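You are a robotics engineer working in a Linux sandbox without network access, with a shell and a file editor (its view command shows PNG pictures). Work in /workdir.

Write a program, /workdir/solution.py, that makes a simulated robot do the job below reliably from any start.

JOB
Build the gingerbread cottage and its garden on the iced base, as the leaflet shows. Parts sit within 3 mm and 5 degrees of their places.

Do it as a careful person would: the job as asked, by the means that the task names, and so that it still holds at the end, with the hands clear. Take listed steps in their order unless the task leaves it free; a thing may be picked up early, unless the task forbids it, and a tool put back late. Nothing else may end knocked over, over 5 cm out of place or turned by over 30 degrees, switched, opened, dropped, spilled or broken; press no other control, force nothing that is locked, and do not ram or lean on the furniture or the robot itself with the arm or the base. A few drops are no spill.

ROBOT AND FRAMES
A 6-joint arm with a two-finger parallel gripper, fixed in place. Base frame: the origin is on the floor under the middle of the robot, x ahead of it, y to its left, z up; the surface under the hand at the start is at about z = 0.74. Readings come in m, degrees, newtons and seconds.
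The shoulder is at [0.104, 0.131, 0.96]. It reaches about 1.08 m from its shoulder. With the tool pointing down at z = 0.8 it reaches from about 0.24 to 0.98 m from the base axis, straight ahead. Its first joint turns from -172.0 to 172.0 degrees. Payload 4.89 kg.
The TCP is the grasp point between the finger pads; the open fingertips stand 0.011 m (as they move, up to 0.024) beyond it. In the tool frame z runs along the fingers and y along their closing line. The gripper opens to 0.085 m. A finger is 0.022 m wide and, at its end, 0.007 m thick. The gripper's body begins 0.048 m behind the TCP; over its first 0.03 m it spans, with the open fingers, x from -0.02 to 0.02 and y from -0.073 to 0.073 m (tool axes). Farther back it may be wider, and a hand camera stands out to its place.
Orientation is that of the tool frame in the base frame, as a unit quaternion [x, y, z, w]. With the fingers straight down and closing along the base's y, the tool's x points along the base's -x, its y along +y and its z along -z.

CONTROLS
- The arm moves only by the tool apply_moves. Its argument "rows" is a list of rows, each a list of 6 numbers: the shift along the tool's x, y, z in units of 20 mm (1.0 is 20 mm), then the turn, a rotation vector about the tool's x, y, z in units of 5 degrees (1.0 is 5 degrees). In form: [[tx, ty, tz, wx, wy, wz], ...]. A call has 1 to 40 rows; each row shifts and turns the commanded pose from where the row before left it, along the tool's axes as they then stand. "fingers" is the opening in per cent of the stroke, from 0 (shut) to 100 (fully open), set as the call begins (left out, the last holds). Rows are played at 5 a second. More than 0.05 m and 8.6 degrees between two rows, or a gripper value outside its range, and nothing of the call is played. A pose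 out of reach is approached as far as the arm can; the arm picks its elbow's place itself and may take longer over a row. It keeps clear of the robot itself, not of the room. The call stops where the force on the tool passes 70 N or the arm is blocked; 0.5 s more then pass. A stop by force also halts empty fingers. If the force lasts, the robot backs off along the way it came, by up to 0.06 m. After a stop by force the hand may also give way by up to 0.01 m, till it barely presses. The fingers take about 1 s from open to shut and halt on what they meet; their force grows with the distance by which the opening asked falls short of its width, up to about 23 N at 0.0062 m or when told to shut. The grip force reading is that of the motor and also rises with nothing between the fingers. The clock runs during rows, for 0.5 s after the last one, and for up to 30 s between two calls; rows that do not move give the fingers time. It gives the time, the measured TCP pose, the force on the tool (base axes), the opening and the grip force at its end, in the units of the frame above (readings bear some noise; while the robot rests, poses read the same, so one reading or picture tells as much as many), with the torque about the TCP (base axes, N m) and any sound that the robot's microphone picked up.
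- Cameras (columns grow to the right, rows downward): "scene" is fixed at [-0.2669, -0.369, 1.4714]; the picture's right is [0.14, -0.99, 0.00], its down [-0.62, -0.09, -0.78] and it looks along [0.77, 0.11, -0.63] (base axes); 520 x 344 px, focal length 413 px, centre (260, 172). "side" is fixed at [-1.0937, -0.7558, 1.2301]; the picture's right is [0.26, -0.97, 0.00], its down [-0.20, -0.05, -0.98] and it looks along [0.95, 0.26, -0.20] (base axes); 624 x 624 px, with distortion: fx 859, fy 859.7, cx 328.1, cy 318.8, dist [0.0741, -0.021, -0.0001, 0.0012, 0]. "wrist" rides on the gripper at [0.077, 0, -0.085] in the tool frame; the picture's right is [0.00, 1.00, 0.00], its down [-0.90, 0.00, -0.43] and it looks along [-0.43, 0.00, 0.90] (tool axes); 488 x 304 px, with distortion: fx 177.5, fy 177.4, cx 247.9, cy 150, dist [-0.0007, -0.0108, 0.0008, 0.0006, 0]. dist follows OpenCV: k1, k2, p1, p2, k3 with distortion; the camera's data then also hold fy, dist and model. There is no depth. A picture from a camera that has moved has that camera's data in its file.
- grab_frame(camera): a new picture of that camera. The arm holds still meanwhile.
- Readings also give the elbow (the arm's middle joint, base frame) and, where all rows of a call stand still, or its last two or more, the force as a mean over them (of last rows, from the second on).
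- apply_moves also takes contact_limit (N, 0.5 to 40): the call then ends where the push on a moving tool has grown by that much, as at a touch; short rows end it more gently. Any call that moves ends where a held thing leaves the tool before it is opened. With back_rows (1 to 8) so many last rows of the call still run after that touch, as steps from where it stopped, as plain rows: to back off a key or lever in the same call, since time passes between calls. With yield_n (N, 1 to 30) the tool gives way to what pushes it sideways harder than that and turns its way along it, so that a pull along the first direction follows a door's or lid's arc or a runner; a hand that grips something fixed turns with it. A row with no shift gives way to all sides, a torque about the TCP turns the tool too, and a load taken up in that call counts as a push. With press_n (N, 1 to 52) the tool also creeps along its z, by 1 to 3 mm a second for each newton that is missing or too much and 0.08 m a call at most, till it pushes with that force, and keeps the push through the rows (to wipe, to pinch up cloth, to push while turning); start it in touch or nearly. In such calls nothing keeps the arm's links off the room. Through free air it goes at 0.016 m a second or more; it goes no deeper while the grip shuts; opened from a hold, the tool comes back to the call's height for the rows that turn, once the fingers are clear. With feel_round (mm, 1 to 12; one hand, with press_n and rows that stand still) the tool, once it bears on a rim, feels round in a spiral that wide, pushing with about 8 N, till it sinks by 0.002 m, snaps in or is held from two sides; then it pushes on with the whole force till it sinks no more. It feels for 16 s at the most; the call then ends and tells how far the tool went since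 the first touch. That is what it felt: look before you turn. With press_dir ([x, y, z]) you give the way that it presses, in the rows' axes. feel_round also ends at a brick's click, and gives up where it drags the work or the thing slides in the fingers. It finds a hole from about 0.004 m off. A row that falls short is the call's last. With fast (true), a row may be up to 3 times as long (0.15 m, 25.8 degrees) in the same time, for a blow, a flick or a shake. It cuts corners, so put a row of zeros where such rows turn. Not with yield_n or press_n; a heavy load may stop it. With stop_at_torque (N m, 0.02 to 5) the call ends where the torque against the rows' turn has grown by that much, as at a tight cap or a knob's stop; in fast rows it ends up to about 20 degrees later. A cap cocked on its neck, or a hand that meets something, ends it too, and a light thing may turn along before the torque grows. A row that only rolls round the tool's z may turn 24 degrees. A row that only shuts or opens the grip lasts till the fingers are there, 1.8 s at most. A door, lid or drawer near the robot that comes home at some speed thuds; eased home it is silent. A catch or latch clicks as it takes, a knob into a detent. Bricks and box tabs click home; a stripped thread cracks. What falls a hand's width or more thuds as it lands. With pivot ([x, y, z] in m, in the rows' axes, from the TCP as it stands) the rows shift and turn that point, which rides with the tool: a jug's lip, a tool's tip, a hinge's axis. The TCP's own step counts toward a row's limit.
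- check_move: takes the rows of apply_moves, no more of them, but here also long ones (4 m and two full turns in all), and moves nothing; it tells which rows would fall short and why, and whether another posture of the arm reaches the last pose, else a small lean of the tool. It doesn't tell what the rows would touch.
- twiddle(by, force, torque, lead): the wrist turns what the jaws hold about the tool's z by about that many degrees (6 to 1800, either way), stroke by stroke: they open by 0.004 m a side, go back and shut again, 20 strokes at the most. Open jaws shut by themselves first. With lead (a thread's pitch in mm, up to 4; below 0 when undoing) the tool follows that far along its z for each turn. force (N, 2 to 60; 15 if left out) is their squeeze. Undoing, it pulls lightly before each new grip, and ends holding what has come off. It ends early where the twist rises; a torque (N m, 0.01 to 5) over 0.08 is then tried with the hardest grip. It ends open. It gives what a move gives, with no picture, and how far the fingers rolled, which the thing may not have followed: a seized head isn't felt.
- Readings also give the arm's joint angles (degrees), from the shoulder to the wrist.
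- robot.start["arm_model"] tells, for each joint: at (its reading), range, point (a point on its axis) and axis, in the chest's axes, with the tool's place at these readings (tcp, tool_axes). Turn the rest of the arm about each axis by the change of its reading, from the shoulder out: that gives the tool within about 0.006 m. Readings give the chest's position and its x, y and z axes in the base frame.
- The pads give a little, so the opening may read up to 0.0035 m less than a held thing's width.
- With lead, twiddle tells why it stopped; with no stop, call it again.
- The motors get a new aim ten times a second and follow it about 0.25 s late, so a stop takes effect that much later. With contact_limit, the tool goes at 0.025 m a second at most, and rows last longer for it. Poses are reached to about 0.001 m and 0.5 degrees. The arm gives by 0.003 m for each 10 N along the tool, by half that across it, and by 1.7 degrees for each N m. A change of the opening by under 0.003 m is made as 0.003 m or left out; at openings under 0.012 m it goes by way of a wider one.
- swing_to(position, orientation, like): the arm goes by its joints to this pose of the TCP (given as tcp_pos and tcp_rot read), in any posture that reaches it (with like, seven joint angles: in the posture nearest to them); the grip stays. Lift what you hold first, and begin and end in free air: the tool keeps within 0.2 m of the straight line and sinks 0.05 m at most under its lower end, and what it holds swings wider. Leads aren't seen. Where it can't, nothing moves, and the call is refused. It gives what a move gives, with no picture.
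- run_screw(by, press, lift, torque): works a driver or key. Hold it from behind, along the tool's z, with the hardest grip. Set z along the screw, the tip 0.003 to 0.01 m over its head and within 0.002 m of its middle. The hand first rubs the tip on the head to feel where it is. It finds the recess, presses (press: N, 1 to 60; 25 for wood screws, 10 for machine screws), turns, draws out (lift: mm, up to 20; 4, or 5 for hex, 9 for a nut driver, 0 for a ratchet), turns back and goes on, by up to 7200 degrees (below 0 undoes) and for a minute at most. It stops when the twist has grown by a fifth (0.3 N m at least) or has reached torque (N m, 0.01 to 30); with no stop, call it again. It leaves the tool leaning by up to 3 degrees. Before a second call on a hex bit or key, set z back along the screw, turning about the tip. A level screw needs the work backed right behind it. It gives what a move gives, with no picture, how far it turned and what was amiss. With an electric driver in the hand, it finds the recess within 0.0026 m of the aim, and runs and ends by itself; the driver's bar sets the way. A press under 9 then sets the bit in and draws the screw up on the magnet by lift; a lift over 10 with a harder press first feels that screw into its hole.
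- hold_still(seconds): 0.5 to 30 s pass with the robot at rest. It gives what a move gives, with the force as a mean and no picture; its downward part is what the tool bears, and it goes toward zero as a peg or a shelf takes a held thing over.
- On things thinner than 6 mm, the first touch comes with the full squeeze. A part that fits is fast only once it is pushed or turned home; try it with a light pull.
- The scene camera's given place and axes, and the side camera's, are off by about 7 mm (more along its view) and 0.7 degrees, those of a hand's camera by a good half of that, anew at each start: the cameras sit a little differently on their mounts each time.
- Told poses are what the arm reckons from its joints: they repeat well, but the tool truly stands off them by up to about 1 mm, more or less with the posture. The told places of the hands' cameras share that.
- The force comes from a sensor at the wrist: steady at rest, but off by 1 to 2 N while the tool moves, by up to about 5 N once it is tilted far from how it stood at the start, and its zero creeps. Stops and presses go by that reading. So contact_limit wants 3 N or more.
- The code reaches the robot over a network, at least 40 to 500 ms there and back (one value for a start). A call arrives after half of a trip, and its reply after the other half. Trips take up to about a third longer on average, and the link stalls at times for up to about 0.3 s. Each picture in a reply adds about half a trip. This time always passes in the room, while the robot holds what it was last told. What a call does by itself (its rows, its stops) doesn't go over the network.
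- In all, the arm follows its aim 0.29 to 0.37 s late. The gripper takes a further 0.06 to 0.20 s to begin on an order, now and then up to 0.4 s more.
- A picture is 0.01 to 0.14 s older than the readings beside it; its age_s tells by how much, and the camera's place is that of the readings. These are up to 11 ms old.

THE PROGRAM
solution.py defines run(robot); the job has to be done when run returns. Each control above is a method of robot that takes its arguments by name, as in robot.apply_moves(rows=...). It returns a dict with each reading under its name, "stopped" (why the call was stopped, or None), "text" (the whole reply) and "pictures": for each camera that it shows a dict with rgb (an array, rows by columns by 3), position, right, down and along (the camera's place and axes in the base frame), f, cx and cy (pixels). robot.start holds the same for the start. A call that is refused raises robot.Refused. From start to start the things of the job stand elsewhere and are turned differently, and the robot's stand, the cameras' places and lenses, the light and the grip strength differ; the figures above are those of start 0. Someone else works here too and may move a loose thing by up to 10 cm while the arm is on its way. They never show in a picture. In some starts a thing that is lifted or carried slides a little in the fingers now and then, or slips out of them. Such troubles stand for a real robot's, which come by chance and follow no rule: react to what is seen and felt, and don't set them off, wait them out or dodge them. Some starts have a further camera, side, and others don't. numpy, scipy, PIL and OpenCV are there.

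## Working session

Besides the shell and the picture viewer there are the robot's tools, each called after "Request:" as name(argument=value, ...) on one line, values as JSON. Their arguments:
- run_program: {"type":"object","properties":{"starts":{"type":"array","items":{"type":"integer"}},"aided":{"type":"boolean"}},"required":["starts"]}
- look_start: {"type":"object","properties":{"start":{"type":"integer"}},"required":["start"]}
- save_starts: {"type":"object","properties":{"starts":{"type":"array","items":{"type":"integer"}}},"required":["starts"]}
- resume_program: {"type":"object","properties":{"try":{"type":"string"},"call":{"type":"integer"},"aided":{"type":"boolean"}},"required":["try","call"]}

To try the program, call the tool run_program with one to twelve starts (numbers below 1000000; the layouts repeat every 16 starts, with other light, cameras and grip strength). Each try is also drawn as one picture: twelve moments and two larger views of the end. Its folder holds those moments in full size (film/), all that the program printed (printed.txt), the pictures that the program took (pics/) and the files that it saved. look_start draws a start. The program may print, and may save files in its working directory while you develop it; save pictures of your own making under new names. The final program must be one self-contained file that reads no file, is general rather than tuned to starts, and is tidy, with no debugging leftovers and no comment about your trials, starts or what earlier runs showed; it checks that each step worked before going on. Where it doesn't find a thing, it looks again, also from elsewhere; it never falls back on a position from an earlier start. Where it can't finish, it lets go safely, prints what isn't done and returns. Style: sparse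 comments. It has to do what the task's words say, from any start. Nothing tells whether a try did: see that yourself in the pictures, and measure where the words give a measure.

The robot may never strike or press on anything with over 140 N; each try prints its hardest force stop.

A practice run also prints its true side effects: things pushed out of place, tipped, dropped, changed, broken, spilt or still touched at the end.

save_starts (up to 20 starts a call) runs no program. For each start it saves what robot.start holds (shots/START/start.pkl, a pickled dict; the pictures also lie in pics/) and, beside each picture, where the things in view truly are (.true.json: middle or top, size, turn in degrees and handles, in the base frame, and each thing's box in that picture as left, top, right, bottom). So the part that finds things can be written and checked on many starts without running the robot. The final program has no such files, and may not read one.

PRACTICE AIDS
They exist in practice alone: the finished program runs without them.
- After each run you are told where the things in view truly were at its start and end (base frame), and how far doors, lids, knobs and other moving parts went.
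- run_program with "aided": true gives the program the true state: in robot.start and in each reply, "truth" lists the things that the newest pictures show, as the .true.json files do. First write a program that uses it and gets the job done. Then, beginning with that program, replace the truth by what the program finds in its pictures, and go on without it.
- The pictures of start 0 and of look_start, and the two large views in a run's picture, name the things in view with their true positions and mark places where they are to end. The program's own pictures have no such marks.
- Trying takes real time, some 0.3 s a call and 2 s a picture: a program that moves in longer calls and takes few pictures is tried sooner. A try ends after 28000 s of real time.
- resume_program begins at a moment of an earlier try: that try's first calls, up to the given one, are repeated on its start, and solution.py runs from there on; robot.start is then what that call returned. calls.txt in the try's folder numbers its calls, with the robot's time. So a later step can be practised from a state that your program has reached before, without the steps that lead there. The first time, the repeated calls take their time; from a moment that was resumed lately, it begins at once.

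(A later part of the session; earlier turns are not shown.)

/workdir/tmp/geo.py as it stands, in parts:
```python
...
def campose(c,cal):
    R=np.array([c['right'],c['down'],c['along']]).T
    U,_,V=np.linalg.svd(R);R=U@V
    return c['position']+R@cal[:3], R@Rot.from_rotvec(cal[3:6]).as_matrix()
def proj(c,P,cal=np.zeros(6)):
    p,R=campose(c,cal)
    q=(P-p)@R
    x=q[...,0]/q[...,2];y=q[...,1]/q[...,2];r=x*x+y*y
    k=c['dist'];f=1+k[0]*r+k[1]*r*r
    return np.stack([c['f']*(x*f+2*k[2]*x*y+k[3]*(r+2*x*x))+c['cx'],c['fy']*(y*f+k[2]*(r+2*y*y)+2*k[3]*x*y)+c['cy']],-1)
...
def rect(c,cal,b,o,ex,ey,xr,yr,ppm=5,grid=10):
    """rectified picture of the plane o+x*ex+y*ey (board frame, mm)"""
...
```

View /workdir/tmp/a.png

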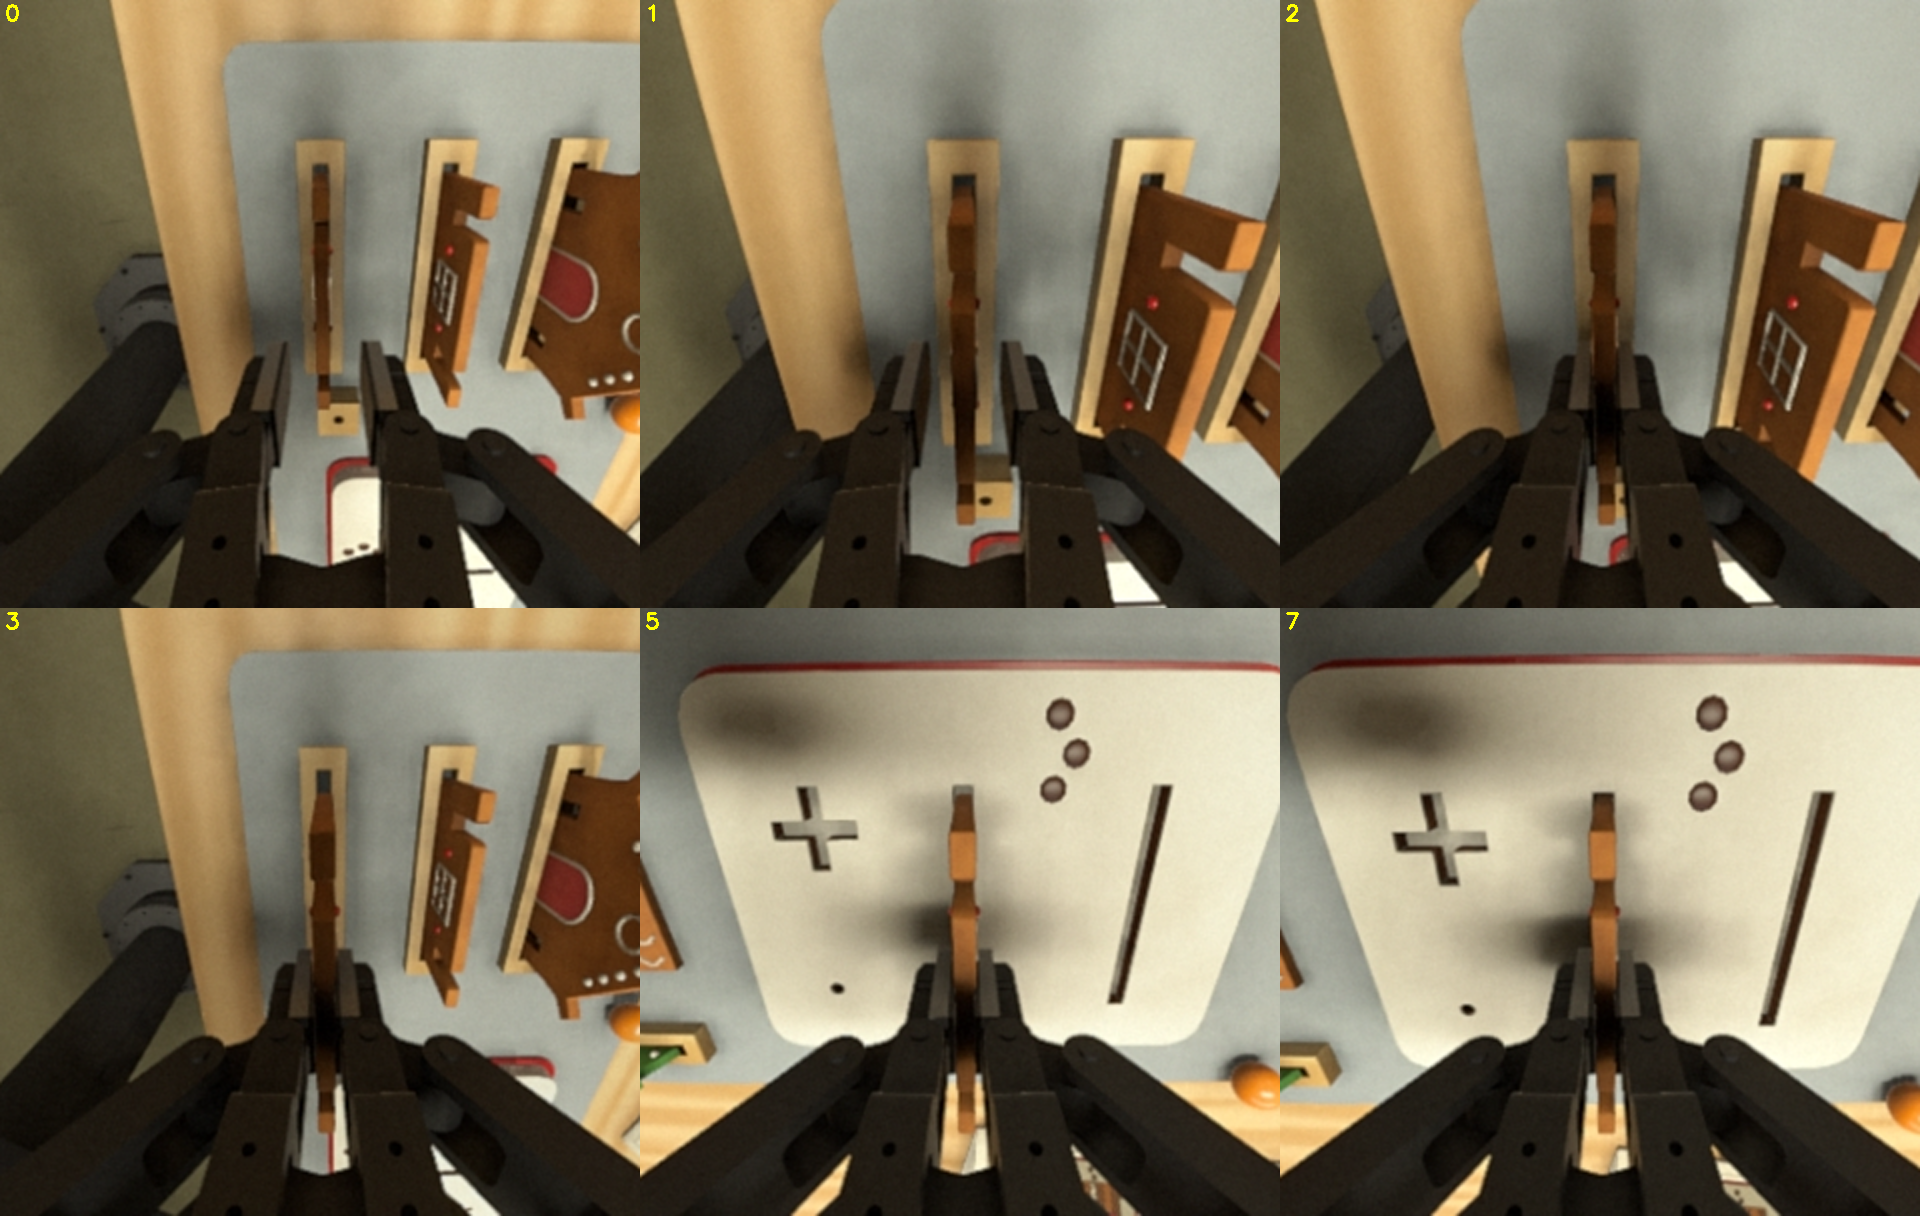

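```bash
cd /workdir; mkdir -p src; cat > src/10_geometry.py <<'E'
"""Builds the gingerbread cottage and its garden. Lengths are in mm, angles in degrees.

The board frame has its origin on the board under the middle of the iced base, x toward the
garden, y toward the back of the cottage and z up.
"""
import itertools

import cv2
import numpy as np
from scipy.optimize import least_squares
from scipy.spatial.transform import Rotation

UP = np.array([0.0, 0.0, 1.0])


class Trouble(Exception):
    """A step did not work."""


# ---------------------------------------------------------------- poses

def frame(shift=(0, 0, 0), turn=(0, 0, 0)):
    pose = np.eye(4)
    pose[:3, :3] = cv2.Rodrigues(np.radians(np.asarray(turn, float)))[0]
    pose[:3, 3] = shift
    return pose


def yawed(shift, yaw):
    return frame(shift, (0, 0, yaw))


def from_axes(origin, x, z):
    z = unit(z)
    y = unit(np.cross(z, x))
    pose = frame(origin)
    pose[:3, :3] = np.column_stack([np.cross(y, z), y, z])
    return pose


def inv(pose):
    back = np.eye(4)
    back[:3, :3] = pose[:3, :3].T
    back[:3, 3] = -pose[:3, :3].T @ pose[:3, 3]
    return back


def carry(pose, points):
    return np.asarray(points, float) @ pose[:3, :3].T + pose[:3, 3]


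def turn_of(pose):
    return Rotation.from_matrix(pose[:3, :3]).as_rotvec(degrees=True)


def raised(pose, height):
    return frame(UP * height) @ pose


def unit(v):
    v = np.asarray(v, float)
    return v / np.maximum(np.linalg.norm(v, axis=-1, keepdims=True), 1e-9)


def gap(a, b):
    """Distance and angle between two poses."""
    return np.linalg.norm(a[:3, 3] - b[:3, 3]), np.linalg.norm(turn_of(inv(a) @ b))


def span(reach, step):
    count = int(round(reach / step))
    return np.arange(-count, count + 1) * step


# ---------------------------------------------------------------- shapes

def line(a, b, spacing=2.0, inset=1.0):
    """Rows of point and tangent along a straight edge."""
    a, b = np.asarray(a, float), np.asarray(b, float)
    length = np.linalg.norm(b - a)
    if length < 3 * inset:
        return np.zeros((0, 6))
    at = np.linspace(inset, length - inset, max(2, int(length / spacing)))
    way = (b - a) / length
    return np.column_stack([a + at[:, None] * way, np.tile(way, (len(at), 1))])


def ring(centre, axis, radius, count):
    basis = from_axes(centre, np.roll(axis, 1) + (0.3, 0.5, 0.1), axis)[:3, :3]
    angle = np.linspace(0, 2 * np.pi, count, endpoint=False)
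    out = np.column_stack([np.cos(angle), np.sin(angle), 0 * angle]) @ basis.T
    return np.column_stack([centre + radius * out, np.cross(basis[:, 2], out)])


class Prism:
    """An outline in x and z, drawn out along y."""
    GRAIN = 0.25

    def __init__(self, outline, half):
        self.outline, self.half = np.array(outline, float), half
        low, high = self.outline.min(0), self.outline.max(0)
        self.low, self.high = np.array([low[0], -half, low[1]]), np.array([high[0], half, high[1]])
        self.corner = low - 2
        filled = np.zeros(((high - low + 4) / self.GRAIN).astype(int)[::-1] + 1, np.uint8)
        cv2.fillPoly(filled, [np.round((self.outline - self.corner) / self.GRAIN).astype(np.int32)], 1)
        self.inside = cv2.erode(filled, np.ones((3, 3), np.uint8)) > 0
        self.outside = cv2.distanceTransform(1 - filled, cv2.DIST_L2, 5) * self.GRAIN
        rims = []
        for before, here, after in zip(np.roll(self.outline, 1, 0), self.outline, np.roll(self.outline, -1, 0)):
            rims += [line((here[0], y, here[1]), (after[0], y, after[1])) for y in (-half, half)]
            if unit(here - before) @ unit(after - here) < 0.6:
                rims.append(line((here[0], -half, here[1]), (here[0], half, here[1]), min(2.0, half / 5)))
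        self.rims = np.vstack(rims)

    def edges(self, eye):
        return self.rims[~self.hides(self.rims[:, :3], eye)]

    def cell(self, points):
        index = np.round((points[..., ::2] - self.corner) / self.GRAIN).astype(int)
        index = np.clip(index, 0, np.array(self.inside.shape[::-1]) - 1)
        return index[..., 1], index[..., 0]

    def hides(self, points, eye):
        ray = eye - points
        ray = np.where(abs(ray) < 1e-6, 1e-6, ray)
        ends = np.stack([(self.low + 0.02 - points) / ray, (self.high - 0.02 - points) / ray])
        enter, leave = np.maximum(ends.min(0).max(1), 0), np.minimum(ends.max(0).min(1), 1)
        at = enter[:, None] + (leave - enter)[:, None] * np.linspace(0, 1, 40)
        samples = points[:, None] + at[..., None] * ray[:, None]
        return (leave > enter) & self.inside[self.cell(samples)].any(1)

    def distance(self, points):
        near = np.clip(points, self.low, self.high)
        return np.hypot(np.linalg.norm(points - near, axis=-1), self.outside[self.cell(near)])


def box(half_x, half_y, bottom, top):
    return Prism([(-half_x, bottom), (half_x, bottom), (half_x, top), (-half_x, top)], half_y)


def biscuit(right_half):
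    return Prism(right_half + [(-x, z) for x, z in right_half[::-1] if x], 3.5)


class Round:
    """Balls (centre, radius) and rods (end, end, radius); their edges depend on the view."""

    def __init__(self, balls=(), rods=()):
        self.balls = [(np.array(c, float), r) for c, r in balls]
        self.rods = [(np.array(a, float), np.array(b, float), r) for a, b, r in rods]

    def edges(self, eye):
        rims = []
        for centre, radius in self.balls:
            sine = radius / np.linalg.norm(eye - centre)
            way = unit(eye - centre)
            rims.append(ring(centre + way * radius * sine, way, radius * np.sqrt(1 - sine ** 2), 48))
        for a, b, radius in self.rods:
            way = unit(b - a)
            out = eye - a - way * ((eye - a) @ way)
            sine = min(radius / np.linalg.norm(out), 1)
            side = np.cross(way, unit(out)) * np.sqrt(1 - sine ** 2)
            for sign in (-1, 1):
                offset = radius * (unit(out) * sine + sign * side)
                rims.append(line(a + offset, b + offset))
            rims += [ring(end, way, radius, 20) for end in (a, b)]
        rims = np.vstack(rims)
        return rims[~self.hides(rims[:, :3], eye)]

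    def distance(self, points):
        apart = [np.linalg.norm(points - centre, axis=-1) - radius for centre, radius in self.balls]
        for a, b, radius in self.rods:
            way, length = unit(b - a), np.linalg.norm(b - a)
            along = (points - a) @ way
            across = np.linalg.norm(points - a - along[..., None] * way, axis=-1)
            apart.append(np.maximum(across - radius, abs(along - length / 2) - length / 2))
        return np.min(apart, axis=0)

    def hides(self, points, eye):
        samples = points[:, None] + unit(eye - points)[:, None] * np.arange(0.5, 90, 1.5)[:, None]
        return (self.distance(samples) < -0.2).any(1)


class Group:
    """A shape with attachments that hide things and take up room, but show no edges."""

    def __init__(self, main, *others):
        self.main, self.all = main, (main, *others)

    def edges(self, eye):
        rims = self.main.edges(eye)
        return rims[~self.hides(rims[:, :3], eye)]

    def hides(self, points, eye):
        return np.any([shape.hides(points, eye) for shape in self.all], axis=0)

    def distance(self, points):
        return np.min([shape.distance(points) for shape in self.all], axis=0)


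class Icing:
    """The edges of the base's white top; the white lies to the left of each tangent."""
    bright_left = True

    def __init__(self):
        rims = [line((-105, -95, ICING), (105, -95, ICING), 5), line((125, -75, ICING), (125, 75, ICING), 5),
                line((105, 95, ICING), (-105, 95, ICING), 5), line((-125, 75, ICING), (-125, -75, ICING), 5)]
        for cut in CUTS:
            cut = np.column_stack([cut, np.full(len(cut), ICING)])
            rims += [line(a, b, 3, 2) for a, b in zip(cut, np.roll(cut, -1, 0))]
        self.rims = np.vstack(rims + [ring(np.array([*HOLE, ICING]), -UP, 3.4, 12)])

    def edges(self, eye):
        return self.rims


TABLE = 740.0
BOARD_THICKNESS = 10.0
ICING = 18.0
SLOT_FLOOR = 8.0
HOUSE = np.array([-30.0, 5.0])
TREE = np.array([78.0, -35.0])
HOLE = np.array([82.0, 52.0])
CROSS_ARM = np.array([(-4.2, 4.2), (-4.2, 18.7), (4.2, 18.7)])
CUTS = [HOUSE + (x, 0) + np.array([(-4.2, -58.7), (-4.2, 58.7), (4.2, 58.7), (4.2, -58.7)]) for x in (-42, 42)]
CUTS.append(TREE + np.vstack([CROSS_ARM @ yawed((0, 0, 0), 90 * k)[:2, :2] for k in range(4)]))

BASE_TOP = Icing()
WALL = biscuit([(58, 0), (58, 66), (46, 66), (44.2, 62), (44.2, 36), (35.8, 36), (35.8, 62), (34, 66)])
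GABLE = biscuit([(37.8, 0), (37.8, 28), (46.2, 28), (46.2, 0), (60, 0), (60, 52), (70.5, 62.5), (63.5, 69.5),
                 (56, 62), (0, 118)])
TREE_SIDE = [(18, 0), (18, 12), (32, 12), (20, 38), (27, 38), (14.5, 60), (20, 60)]
NOTCHED_TREE = biscuit(TREE_SIDE + [(11.5, 82), (5.5, 82), (4.2, 79), (4.2, 40)])
POINTED_TREE = biscuit([(4.2, 42), (4.2, 0)] + TREE_SIDE + [(0, 104)])
ROOF = Group(box(38, 62, 0, 6), Round(balls=[((0, 0, 17), 9)], rods=[((0, 0, 6), (0, 0, 17), 9)]))
STICK = Round(rods=[((0, -60, 0), (0, 60, 0), 6)])
LOLLIPOP = Round(balls=[((0, 0, 0), 15)], rods=[((0, 0, -14), (0, 0, -66), 3)])
E
cat > src/20_vision.py <<'E'


# ---------------------------------------------------------------- the hand

def fingertip(opening):
    """How far the fingertips stand beyond the TCP."""
    return np.sqrt(57.5 ** 2 - (opening / 2 - 5.7) ** 2) - 33.0


def finger_hulls(opening):
    """Corner points of the fingers' convex pieces, in the tool frame."""
    tip, inner = fingertip(opening), opening / 2
    pieces = [[(11, inner, tip), (11, inner + 8, tip), (11, inner, tip - 38), (11, inner + 16, tip - 30)],
              [(14, inner + 1, tip - 38), (14, inner + 16, tip - 28), (14, inner + 33, tip - 48),
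               (14, inner + 1, tip - 50)],
              [(20, inner + 3, tip - 48), (20, inner + 32, tip - 48), (20, 72, -70), (20, 7, -75)]]
    hulls = [np.array([(sx * x, side * y, z) for x, y, z in piece for sx in (-1, 1)])
             for piece in pieces for side in (-1, 1)]
    return hulls + [np.array(list(itertools.product((-20, 20), (-30, 30), (-48, -75))))]


# ---------------------------------------------------------------- pictures

class View:
    """A picture with its camera; mount corrects the camera's told pose."""

    def __init__(self, picture, mount=np.eye(4), tool=None, opening=None):
        axes = Rotation.from_matrix(np.column_stack([picture[k] for k in ('right', 'down', 'along')]))
        self.told = frame(np.array(picture['position']) * 1000, axes.as_rotvec(degrees=True))
        self.pose, self.tool = self.told @ mount, tool
        self.focal = np.array([picture['f'], picture.get('fy', picture['f'])])
        self.centre = np.array([picture['cx'], picture['cy']]) - 0.5
        self.dist = np.array(picture.get('dist', np.zeros(5)), float)
        self.rgb = np.asarray(picture['rgb'], np.float32)
        soft = cv2.GaussianBlur(self.rgb, (0, 0), 0.5)
        level = cv2.GaussianBlur(self.rgb.mean(2), (0, 0), 2.5)[..., None] + 25
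        self.slopes = [cv2.Scharr(soft, cv2.CV_32F, *way) / 32 for way in ((1, 0), (0, 1))]
        self.level = level
        self.free = np.zeros(self.rgb.shape[:2], np.uint8)
        self.free[3:-3, 3:-3] = 1
        if tool is not None:
            for hull in finger_hulls(opening):
                pixels = np.round(self.project(carry(tool, hull))).astype(np.int32)
                cv2.fillConvexPoly(self.free, cv2.convexHull(pixels), 0)
            self.free = cv2.erode(self.free, np.ones((5, 5), np.uint8))

    @property
    def eye(self):
        return self.pose[:3, 3]

    def project(self, points, pose=None):
        local = carry(inv(self.pose if pose is None else pose), points)
        depth = np.maximum(local[..., 2], 1.0)
        x, y = local[..., 0] / depth, local[..., 1] / depth
        k1, k2, p1, p2, k3 = self.dist
        r2 = np.minimum(x * x + y * y, 3.6)
        radial = 1 + r2 * (k1 + r2 * (k2 + r2 * k3))
        bent = np.stack([x * radial + 2 * p1 * x * y + p2 * (r2 + 2 * x * x),
                         y * radial + p1 * (r2 + 2 * y * y) + 2 * p2 * x * y], -1)
        return np.clip(bent * self.focal + self.centre, -5000, 5000)

    def ray(self, pixel):
        matrix = np.array([[self.focal[0], 0, self.centre[0]], [0, self.focal[1], self.centre[1]], [0, 0, 1]])
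        x, y = cv2.undistortPoints(np.array([[pixel]], float), matrix, self.dist)[0, 0]
        return unit(self.pose[:3, :3] @ (x, y, 1))

    def at_height(self, pixel, height):
        ray = self.ray(pixel)
        return self.eye + ray * (height - self.eye[2]) / min(ray[2], -0.05)

    @staticmethod
    def sample(image, pixels, how=cv2.INTER_LINEAR):
        grid = pixels.reshape(-1, pixels.shape[-2], 2).astype(np.float32)
        return cv2.remap(image, grid, None, how).reshape(pixels.shape[:-1] + image.shape[2:])

    def shows(self, pixels):
        return self.sample(self.free, pixels, cv2.INTER_NEAREST) > 0

    def colours(self, points):
        """Colours at these points, and where they are in plain view."""
        pixels = self.project(points)
        return self.sample(self.rgb, pixels), self.shows(pixels)

    def contrast(self, pixels, normals, signed=False, how=cv2.INTER_LINEAR):
        """Colour change across an edge; signed, it counts only a rise of brightness."""
        change = sum(self.sample(self.slopes[k], pixels, how) * normals[..., k, None] for k in (0, 1))
        return np.maximum(change[..., 1], 0) if signed else np.sqrt((change ** 2).mean(-1))

    def visible_edges(self, shape, pose, others):
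        rims = shape.edges(carry(inv(pose), self.eye))
        points = carry(pose, rims[:, :3])
        if not len(points):
            return rims
        keep = self.shows(self.project(points))
        for other, where in others:
            back = inv(where)
            keep &= ~other.hides(carry(back, points), carry(back, self.eye))
        return rims[keep]

    def outline(self, points, tangents):
        """Pixels of edge points and the normals there, to the left of the tangents."""
        pixels = self.project(points)
        way = unit(self.project(points + 0.1 * tangents) - pixels)
        return pixels, way[..., ::-1] * (1, -1)

    def match(self, shape, pose, others, reach):
        """Model points, with the nearest clear edge in the picture for each."""
        rims = self.visible_edges(shape, pose, others)
        if not len(rims):
            return np.zeros((0, 3)), np.zeros((0, 2)), np.zeros((0, 2)), np.zeros(0)
        pixels, normals = self.outline(carry(pose, rims[:, :3]), rims[:, 3:] @ pose[:3, :3].T)
        offsets = span(reach + 0.25, 0.25)
        profile = self.contrast(pixels[:, None] + offsets[:, None] * normals[:, None], normals[:, None],
                                getattr(shape, 'bright_left', False), cv2.INTER_CUBIC)
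        left, middle, right = profile[:, :-2], profile[:, 1:-1], profile[:, 2:]
        peaks = middle * (middle > left) * (middle >= right)
        best = (peaks * np.exp(-(offsets[1:-1] / reach) ** 2)).argmax(1)
        left, middle, right, peak = (a[np.arange(len(best)), best] for a in (left, middle, right, peaks))
        offset = offsets[1 + best] + 0.125 * (right - left) / np.maximum(2 * middle - left - right, 1e-3) * (peak > 0)
        strength = peak / self.sample(self.level[..., 0], pixels)
        return rims[:, :3], pixels + offset[:, None] * normals, normals, np.clip((strength - 0.015) / 0.06, 0, 1)


def search(views, shape, poses, others=()):
    """The one of these poses whose edges lie best on the pictures' edges."""
    poses = np.array(poses)
    middle = poses[len(poses) // 2]
    score = np.zeros(len(poses))
    for view in views:
        rims = view.visible_edges(shape, middle, others)
        rims = rims[::max(1, len(rims) // 200)]
        for first in range(0, len(poses) if len(rims) else 0, 2000):
            turns = poses[first:first + 2000, :3, :3].transpose(0, 2, 1)
            points = rims[:, :3] @ turns + poses[first:first + 2000, None, :3, 3]
            pixels, normals = view.outline(points, rims[:, 3:] @ turns)
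            strength = view.contrast(pixels, normals, getattr(shape, 'bright_left', False))
            strength = strength / (view.sample(view.level[..., 0], pixels) + 1) * view.shows(pixels)
            score[first:first + 2000] += (strength / (strength + 0.06)).sum(1)
    return poses[score.argmax()]


def around(pose, **spans):
    """Poses near this one; x, y, z shift along its axes and rx, ry, rz turn about them."""
    steps = [span(*spans[key]) if key in spans else [0.0] for key in ('x', 'y', 'z', 'rx', 'ry', 'rz')]
    steps = np.array(list(itertools.product(*steps)))
    moves = np.tile(np.eye(4), (len(steps), 1, 1))
    moves[:, :3, 3] = steps[:, :3]
    moves[:, :3, :3] = Rotation.from_rotvec(steps[:, 3:], degrees=True).as_matrix()
    return pose @ moves


def refine(views, shape, pose, doubt, others=(), reaches=(3, 2, 1.5, 1.5)):
    """Fits the pose to the edges. Gives the pose and the share of edges that it explains."""
    doubt = np.array(doubt, float)
    free = doubt > 0
    values = np.zeros(free.sum())

    def moved(values):
        step = np.zeros(6)
        step[free] = values
        return pose @ frame(step[:3], step[3:])

    for reach in reaches:
        matches = [view.match(shape, moved(values), others, reach) for view in views]
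        weight = np.concatenate([m[3] for m in matches])
        if weight.sum() < 8:
            return pose, 0.0

        def misses(values):
            now = moved(values)
            return np.concatenate([((view.project(carry(now, points)) - found) * normals).sum(1)
                                   for view, (points, found, normals, _) in zip(views, matches)])

        for _ in range(4):
            miss = misses(values)
            slope = np.column_stack([(misses(values + step) - miss) / 0.01 for step in 0.01 * np.eye(len(values))])
            trust = weight / (1 + (miss / (0.25 * reach)) ** 2) ** 2
            normal = slope.T @ (slope * trust[:, None]) + np.diag(doubt[free] ** -2)
            values = values - np.linalg.solve(normal, slope.T @ (trust * miss) + values * doubt[free] ** -2)
    return moved(values), float(np.mean((weight > 0.2) & (abs(misses(values)) < 0.8)))


def spot_base(view, height, centre, reach, grain):
    """Matches the base's pattern in the picture as seen from above. Gives a score and the board's pose."""
    grid = np.stack(np.meshgrid(span(reach, grain), span(reach, grain)), -1) + centre
    colours, seen = view.colours(np.dstack([grid, np.full(grid.shape[:2], height + ICING)]))
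    if seen.sum() < 100:
        return -1.0, None
    white = np.log(colours.min(2) + 20)
    white[~seen] = np.median(white[seen])
    pattern = np.full((341, 341), -0.5, np.float32)
    cv2.rectangle(pattern, (170 - 105, 170 - 75), (170 + 105, 170 + 75), 0.0, 40)
    cv2.rectangle(pattern, (170 - 105, 170 - 75), (170 + 105, 170 + 75), 0.0, -1)
    cv2.fillPoly(pattern, [np.round(cut + 170).astype(np.int32) for cut in CUTS], -1.2)
    pattern = cv2.GaussianBlur(pattern, (0, 0), grain / 2)
    used = np.zeros_like(pattern)
    used[170 - 110:170 + 111, 170 - 140:170 + 141] = 1
    steps = span(180, grain)
    local = np.stack(np.meshgrid(steps, steps), -1)
    best = (-1.0, None)
    for yaw in range(0, 360, 3):
        pixels = local @ yawed((0, 0, 0), yaw)[:2, :2] + 170
        scores = cv2.matchTemplate(white, View.sample(pattern, pixels), cv2.TM_CCOEFF_NORMED,
                                   mask=View.sample(used, pixels, cv2.INTER_NEAREST))
        scores[~(abs(scores) <= 1)] = -1
        row, column = np.unravel_index(scores.argmax(), scores.shape)
        if scores[row, column] > best[0]:
            place = grid[row + len(steps) // 2, column + len(steps) // 2]
            best = (float(scores[row, column]), yawed((*place, height), yaw))
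    return best


def calibrate(views, boards):
    """The camera's mount and the board's pose that explain all views; boards holds a guess for each."""
    matches = [view.match(BASE_TOP, board, (), 2) for view, board in zip(views, boards)]

    def unpack(values):
        return frame(values[:3], values[3:6]), boards[0] @ yawed(values[6:9], values[9])

    def misses(values):
        mount, board = unpack(values)
        return np.concatenate([((view.project(carry(board, points), view.told @ mount) - found) * normals).sum(1)
                               * weight for view, (points, found, normals, weight) in zip(views, matches)])

    rough = least_squares(misses, np.zeros(10), loss='soft_l1', f_scale=0.5)
    fine = least_squares(misses, rough.x, loss='cauchy', f_scale=0.3)
    return (*unpack(fine.x), float(np.median(abs(fine.fun))))
E
cat > tmp/t1.py <<'E'
import pickle, json, time
exec(open('src/10_geometry.py').read()+open('src/20_vision.py').read())
for s in range(16):
    d=pickle.load(open(f'shots/{s}/start.pkl','rb'))
    t=[t for t in json.load(open(f'shots/{s}/pics/000_scene.true.json'))['things'] if 'iced' in t['name']][0]
    tool=frame(np.array(d['tcp_pos'])*1000,Rotation.from_quat(d['tcp_rot']).as_rotvec(degrees=True))
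    out=[]
    for cam in ('scene','wrist'):
        t0=time.time()
        v=View(d['pictures'][cam],tool=tool if cam=='wrist' else None,opening=85)
        sc,B=spot_base(v,750,tool[:2,3],750,6)
        out.append((cam,round(sc,2),np.round(B[:2,3]-np.array(t['centre'][:2])*1000).tolist(),round(turn_of(B)[2]),round(time.time()-t0,1)))
    print(s,d['chest position'],out)
E
python3 tmp/t1.py
```

```text
0 [0.0, 0.0001, 0.9601] [('scene', 0.71, [21.0, 11.0], -135, 1.0), ('wrist', 0.72, [3.0, -7.0], -135, 0.9)]
1 [-0.0, -0.0002, 0.9602] [('scene', 0.68, [20.0, 7.0], -135, 0.9), ('wrist', 0.5, [2.0, 1.0], -135, 0.9)]
2 [0.0, 0.0001, 0.9598] [('scene', 0.69, [4.0, -7.0], -135, 0.9), ('wrist', 0.63, [4.0, -7.0], -135, 0.9)]
3 [-0.0002, 0.0, 0.9601] [('scene', 0.7, [10.0, -13.0], -135, 0.9), ('wrist', 0.55, [-2.0, -7.0], -135, 0.9)]
4 [-0.0, 0.0001, 0.9602] [('scene', 0.71, [8.0, 15.0], -135, 0.9), ('wrist', 0.74, [8.0, -3.0], -135, 0.9)]
5 [-0.0001, -0.0001, 0.96] [('scene', 0.7, [-15.0, -17.0], -135, 0.9), ('wrist', 0.76, [3.0, 1.0], -135, 0.9)]
6 [0.0001, 0.0002, 0.96] [('scene', 0.71, [8.0, -12.0], -135, 0.9), ('wrist', 0.4, [-40.0, -54.0], 45, 0.9)]
7 [-0.0, 0.0, 0.9601] [('scene', 0.61, [14.0, 18.0], -135, 0.9), ('wrist', 0.62, [8.0, -6.0], -135, 0.9)]
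8 [-0.0, -0.0, 0.9599] [('scene', 0.69, [14.0, -7.0], -135, 0.9), ('wrist', 0.72, [2.0, -7.0], -135, 0.9)]
9 [-0.0002, 0.0001, 0.96] [('scene', 0.68, [17.0, 0.0], -135, 0.9), ('wrist', 0.72, [11.0, 0.0], -135, 0.8)]
10 [0.0, 0.0002, 0.96] [('scene', 0.69, [3.0, 4.0], -135, 0.9), ('wrist', 0.73, [3.0, -2.0], -135, 0.9)]
11 [0.0, 0.0, 0.96] [('scene', 0.71, [-4.0, -10.0], -135, 0.9), ('wrist', 0.52, [2.0, -4.0], -138, 0.9)]
12 [0.0, -0.0001, 0.9599] [('scene', 0.67, [-2.0, -6.0], -135, 0.9), ('wrist', 0.77, [-2.0, -6.0], -135, 0.9)]
13 [-0.0002, -0.0, 0.9599] [('scene', 0.65, [2.0, 12.0], -135, 0.9), ('wrist', 0.77, [-4.0, 6.0], -135, 0.9)]
14 [0.0, 0.0, 0.9601] [('scene', 0.74, [6.0, -21.0], -135, 0.9), ('wrist', 0.74, [0.0, -3.0], -135, 0.9)]
15 [-0.0, -0.0002, 0.96] [('scene', 0.7, [-13.0, 10.0], -132, 0.9), ('wrist', 0.66, [-1.0, -2.0], -135, 0.9)]
```

```bash
cd /workdir; python3 - <<'E'
import sys; sys.path.insert(0,'tmp')
from geo import *
log=pickle.load(open('runs/004_start7/log.pkl','rb'))
x=pickle.load(open('tmp/cal7.pkl','rb'))
V=lambda k:log[k][1]['pictures']['wrist']
a=rect(V(23),x[:6],x[6:10],[240,-90,6],[0,1,0],[-1,0,0],(-45,45),(-68,68),6.5)
b=rect(V(30),x[:6],x[6:10],[-197,154,4],[1,0,0],[0,1,0],(-45,45),(-68,68),6.5)
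log=pickle.load(open('runs/003_start7/log.pkl','rb'))
ya=np.radians(-147)
ex=np.array([np.cos(ya),np.sin(ya),0]); ey=np.array([-np.sin(ya),np.cos(ya),0])
up=ey*0.454+np.array([0,0,0.891]); L=np.array([0.865,-0.396,0.873])-0.029*ey
def lf(k,i,j,w):
    c=V(k);p,q=np.meshgrid(np.linspace(-w,w,442)+i,np.linspace(w,-w,442)+j)
    uv=proj(c,L+p[...,None]*ex+q[...,None]*up,x[:6]).astype('f4')
    im=cv2.remap(c['rgb'][:,:,::-1],uv[...,0],uv[...,1],cv2.INTER_LANCZOS4).astype('f4')
    return np.clip(im*2.2,0,255).astype('u1')
c=np.vstack([lf(21,0.118,-0.098,0.03),lf(19,-0.022,-0.088,0.03)])
c=cv2.copyMakeBorder(c,0,a.shape[0]-c.shape[0],0,0,0)
cv2.imwrite('tmp/a.png',np.hstack([a,b,c]))
E
```

```text
(no output)
```

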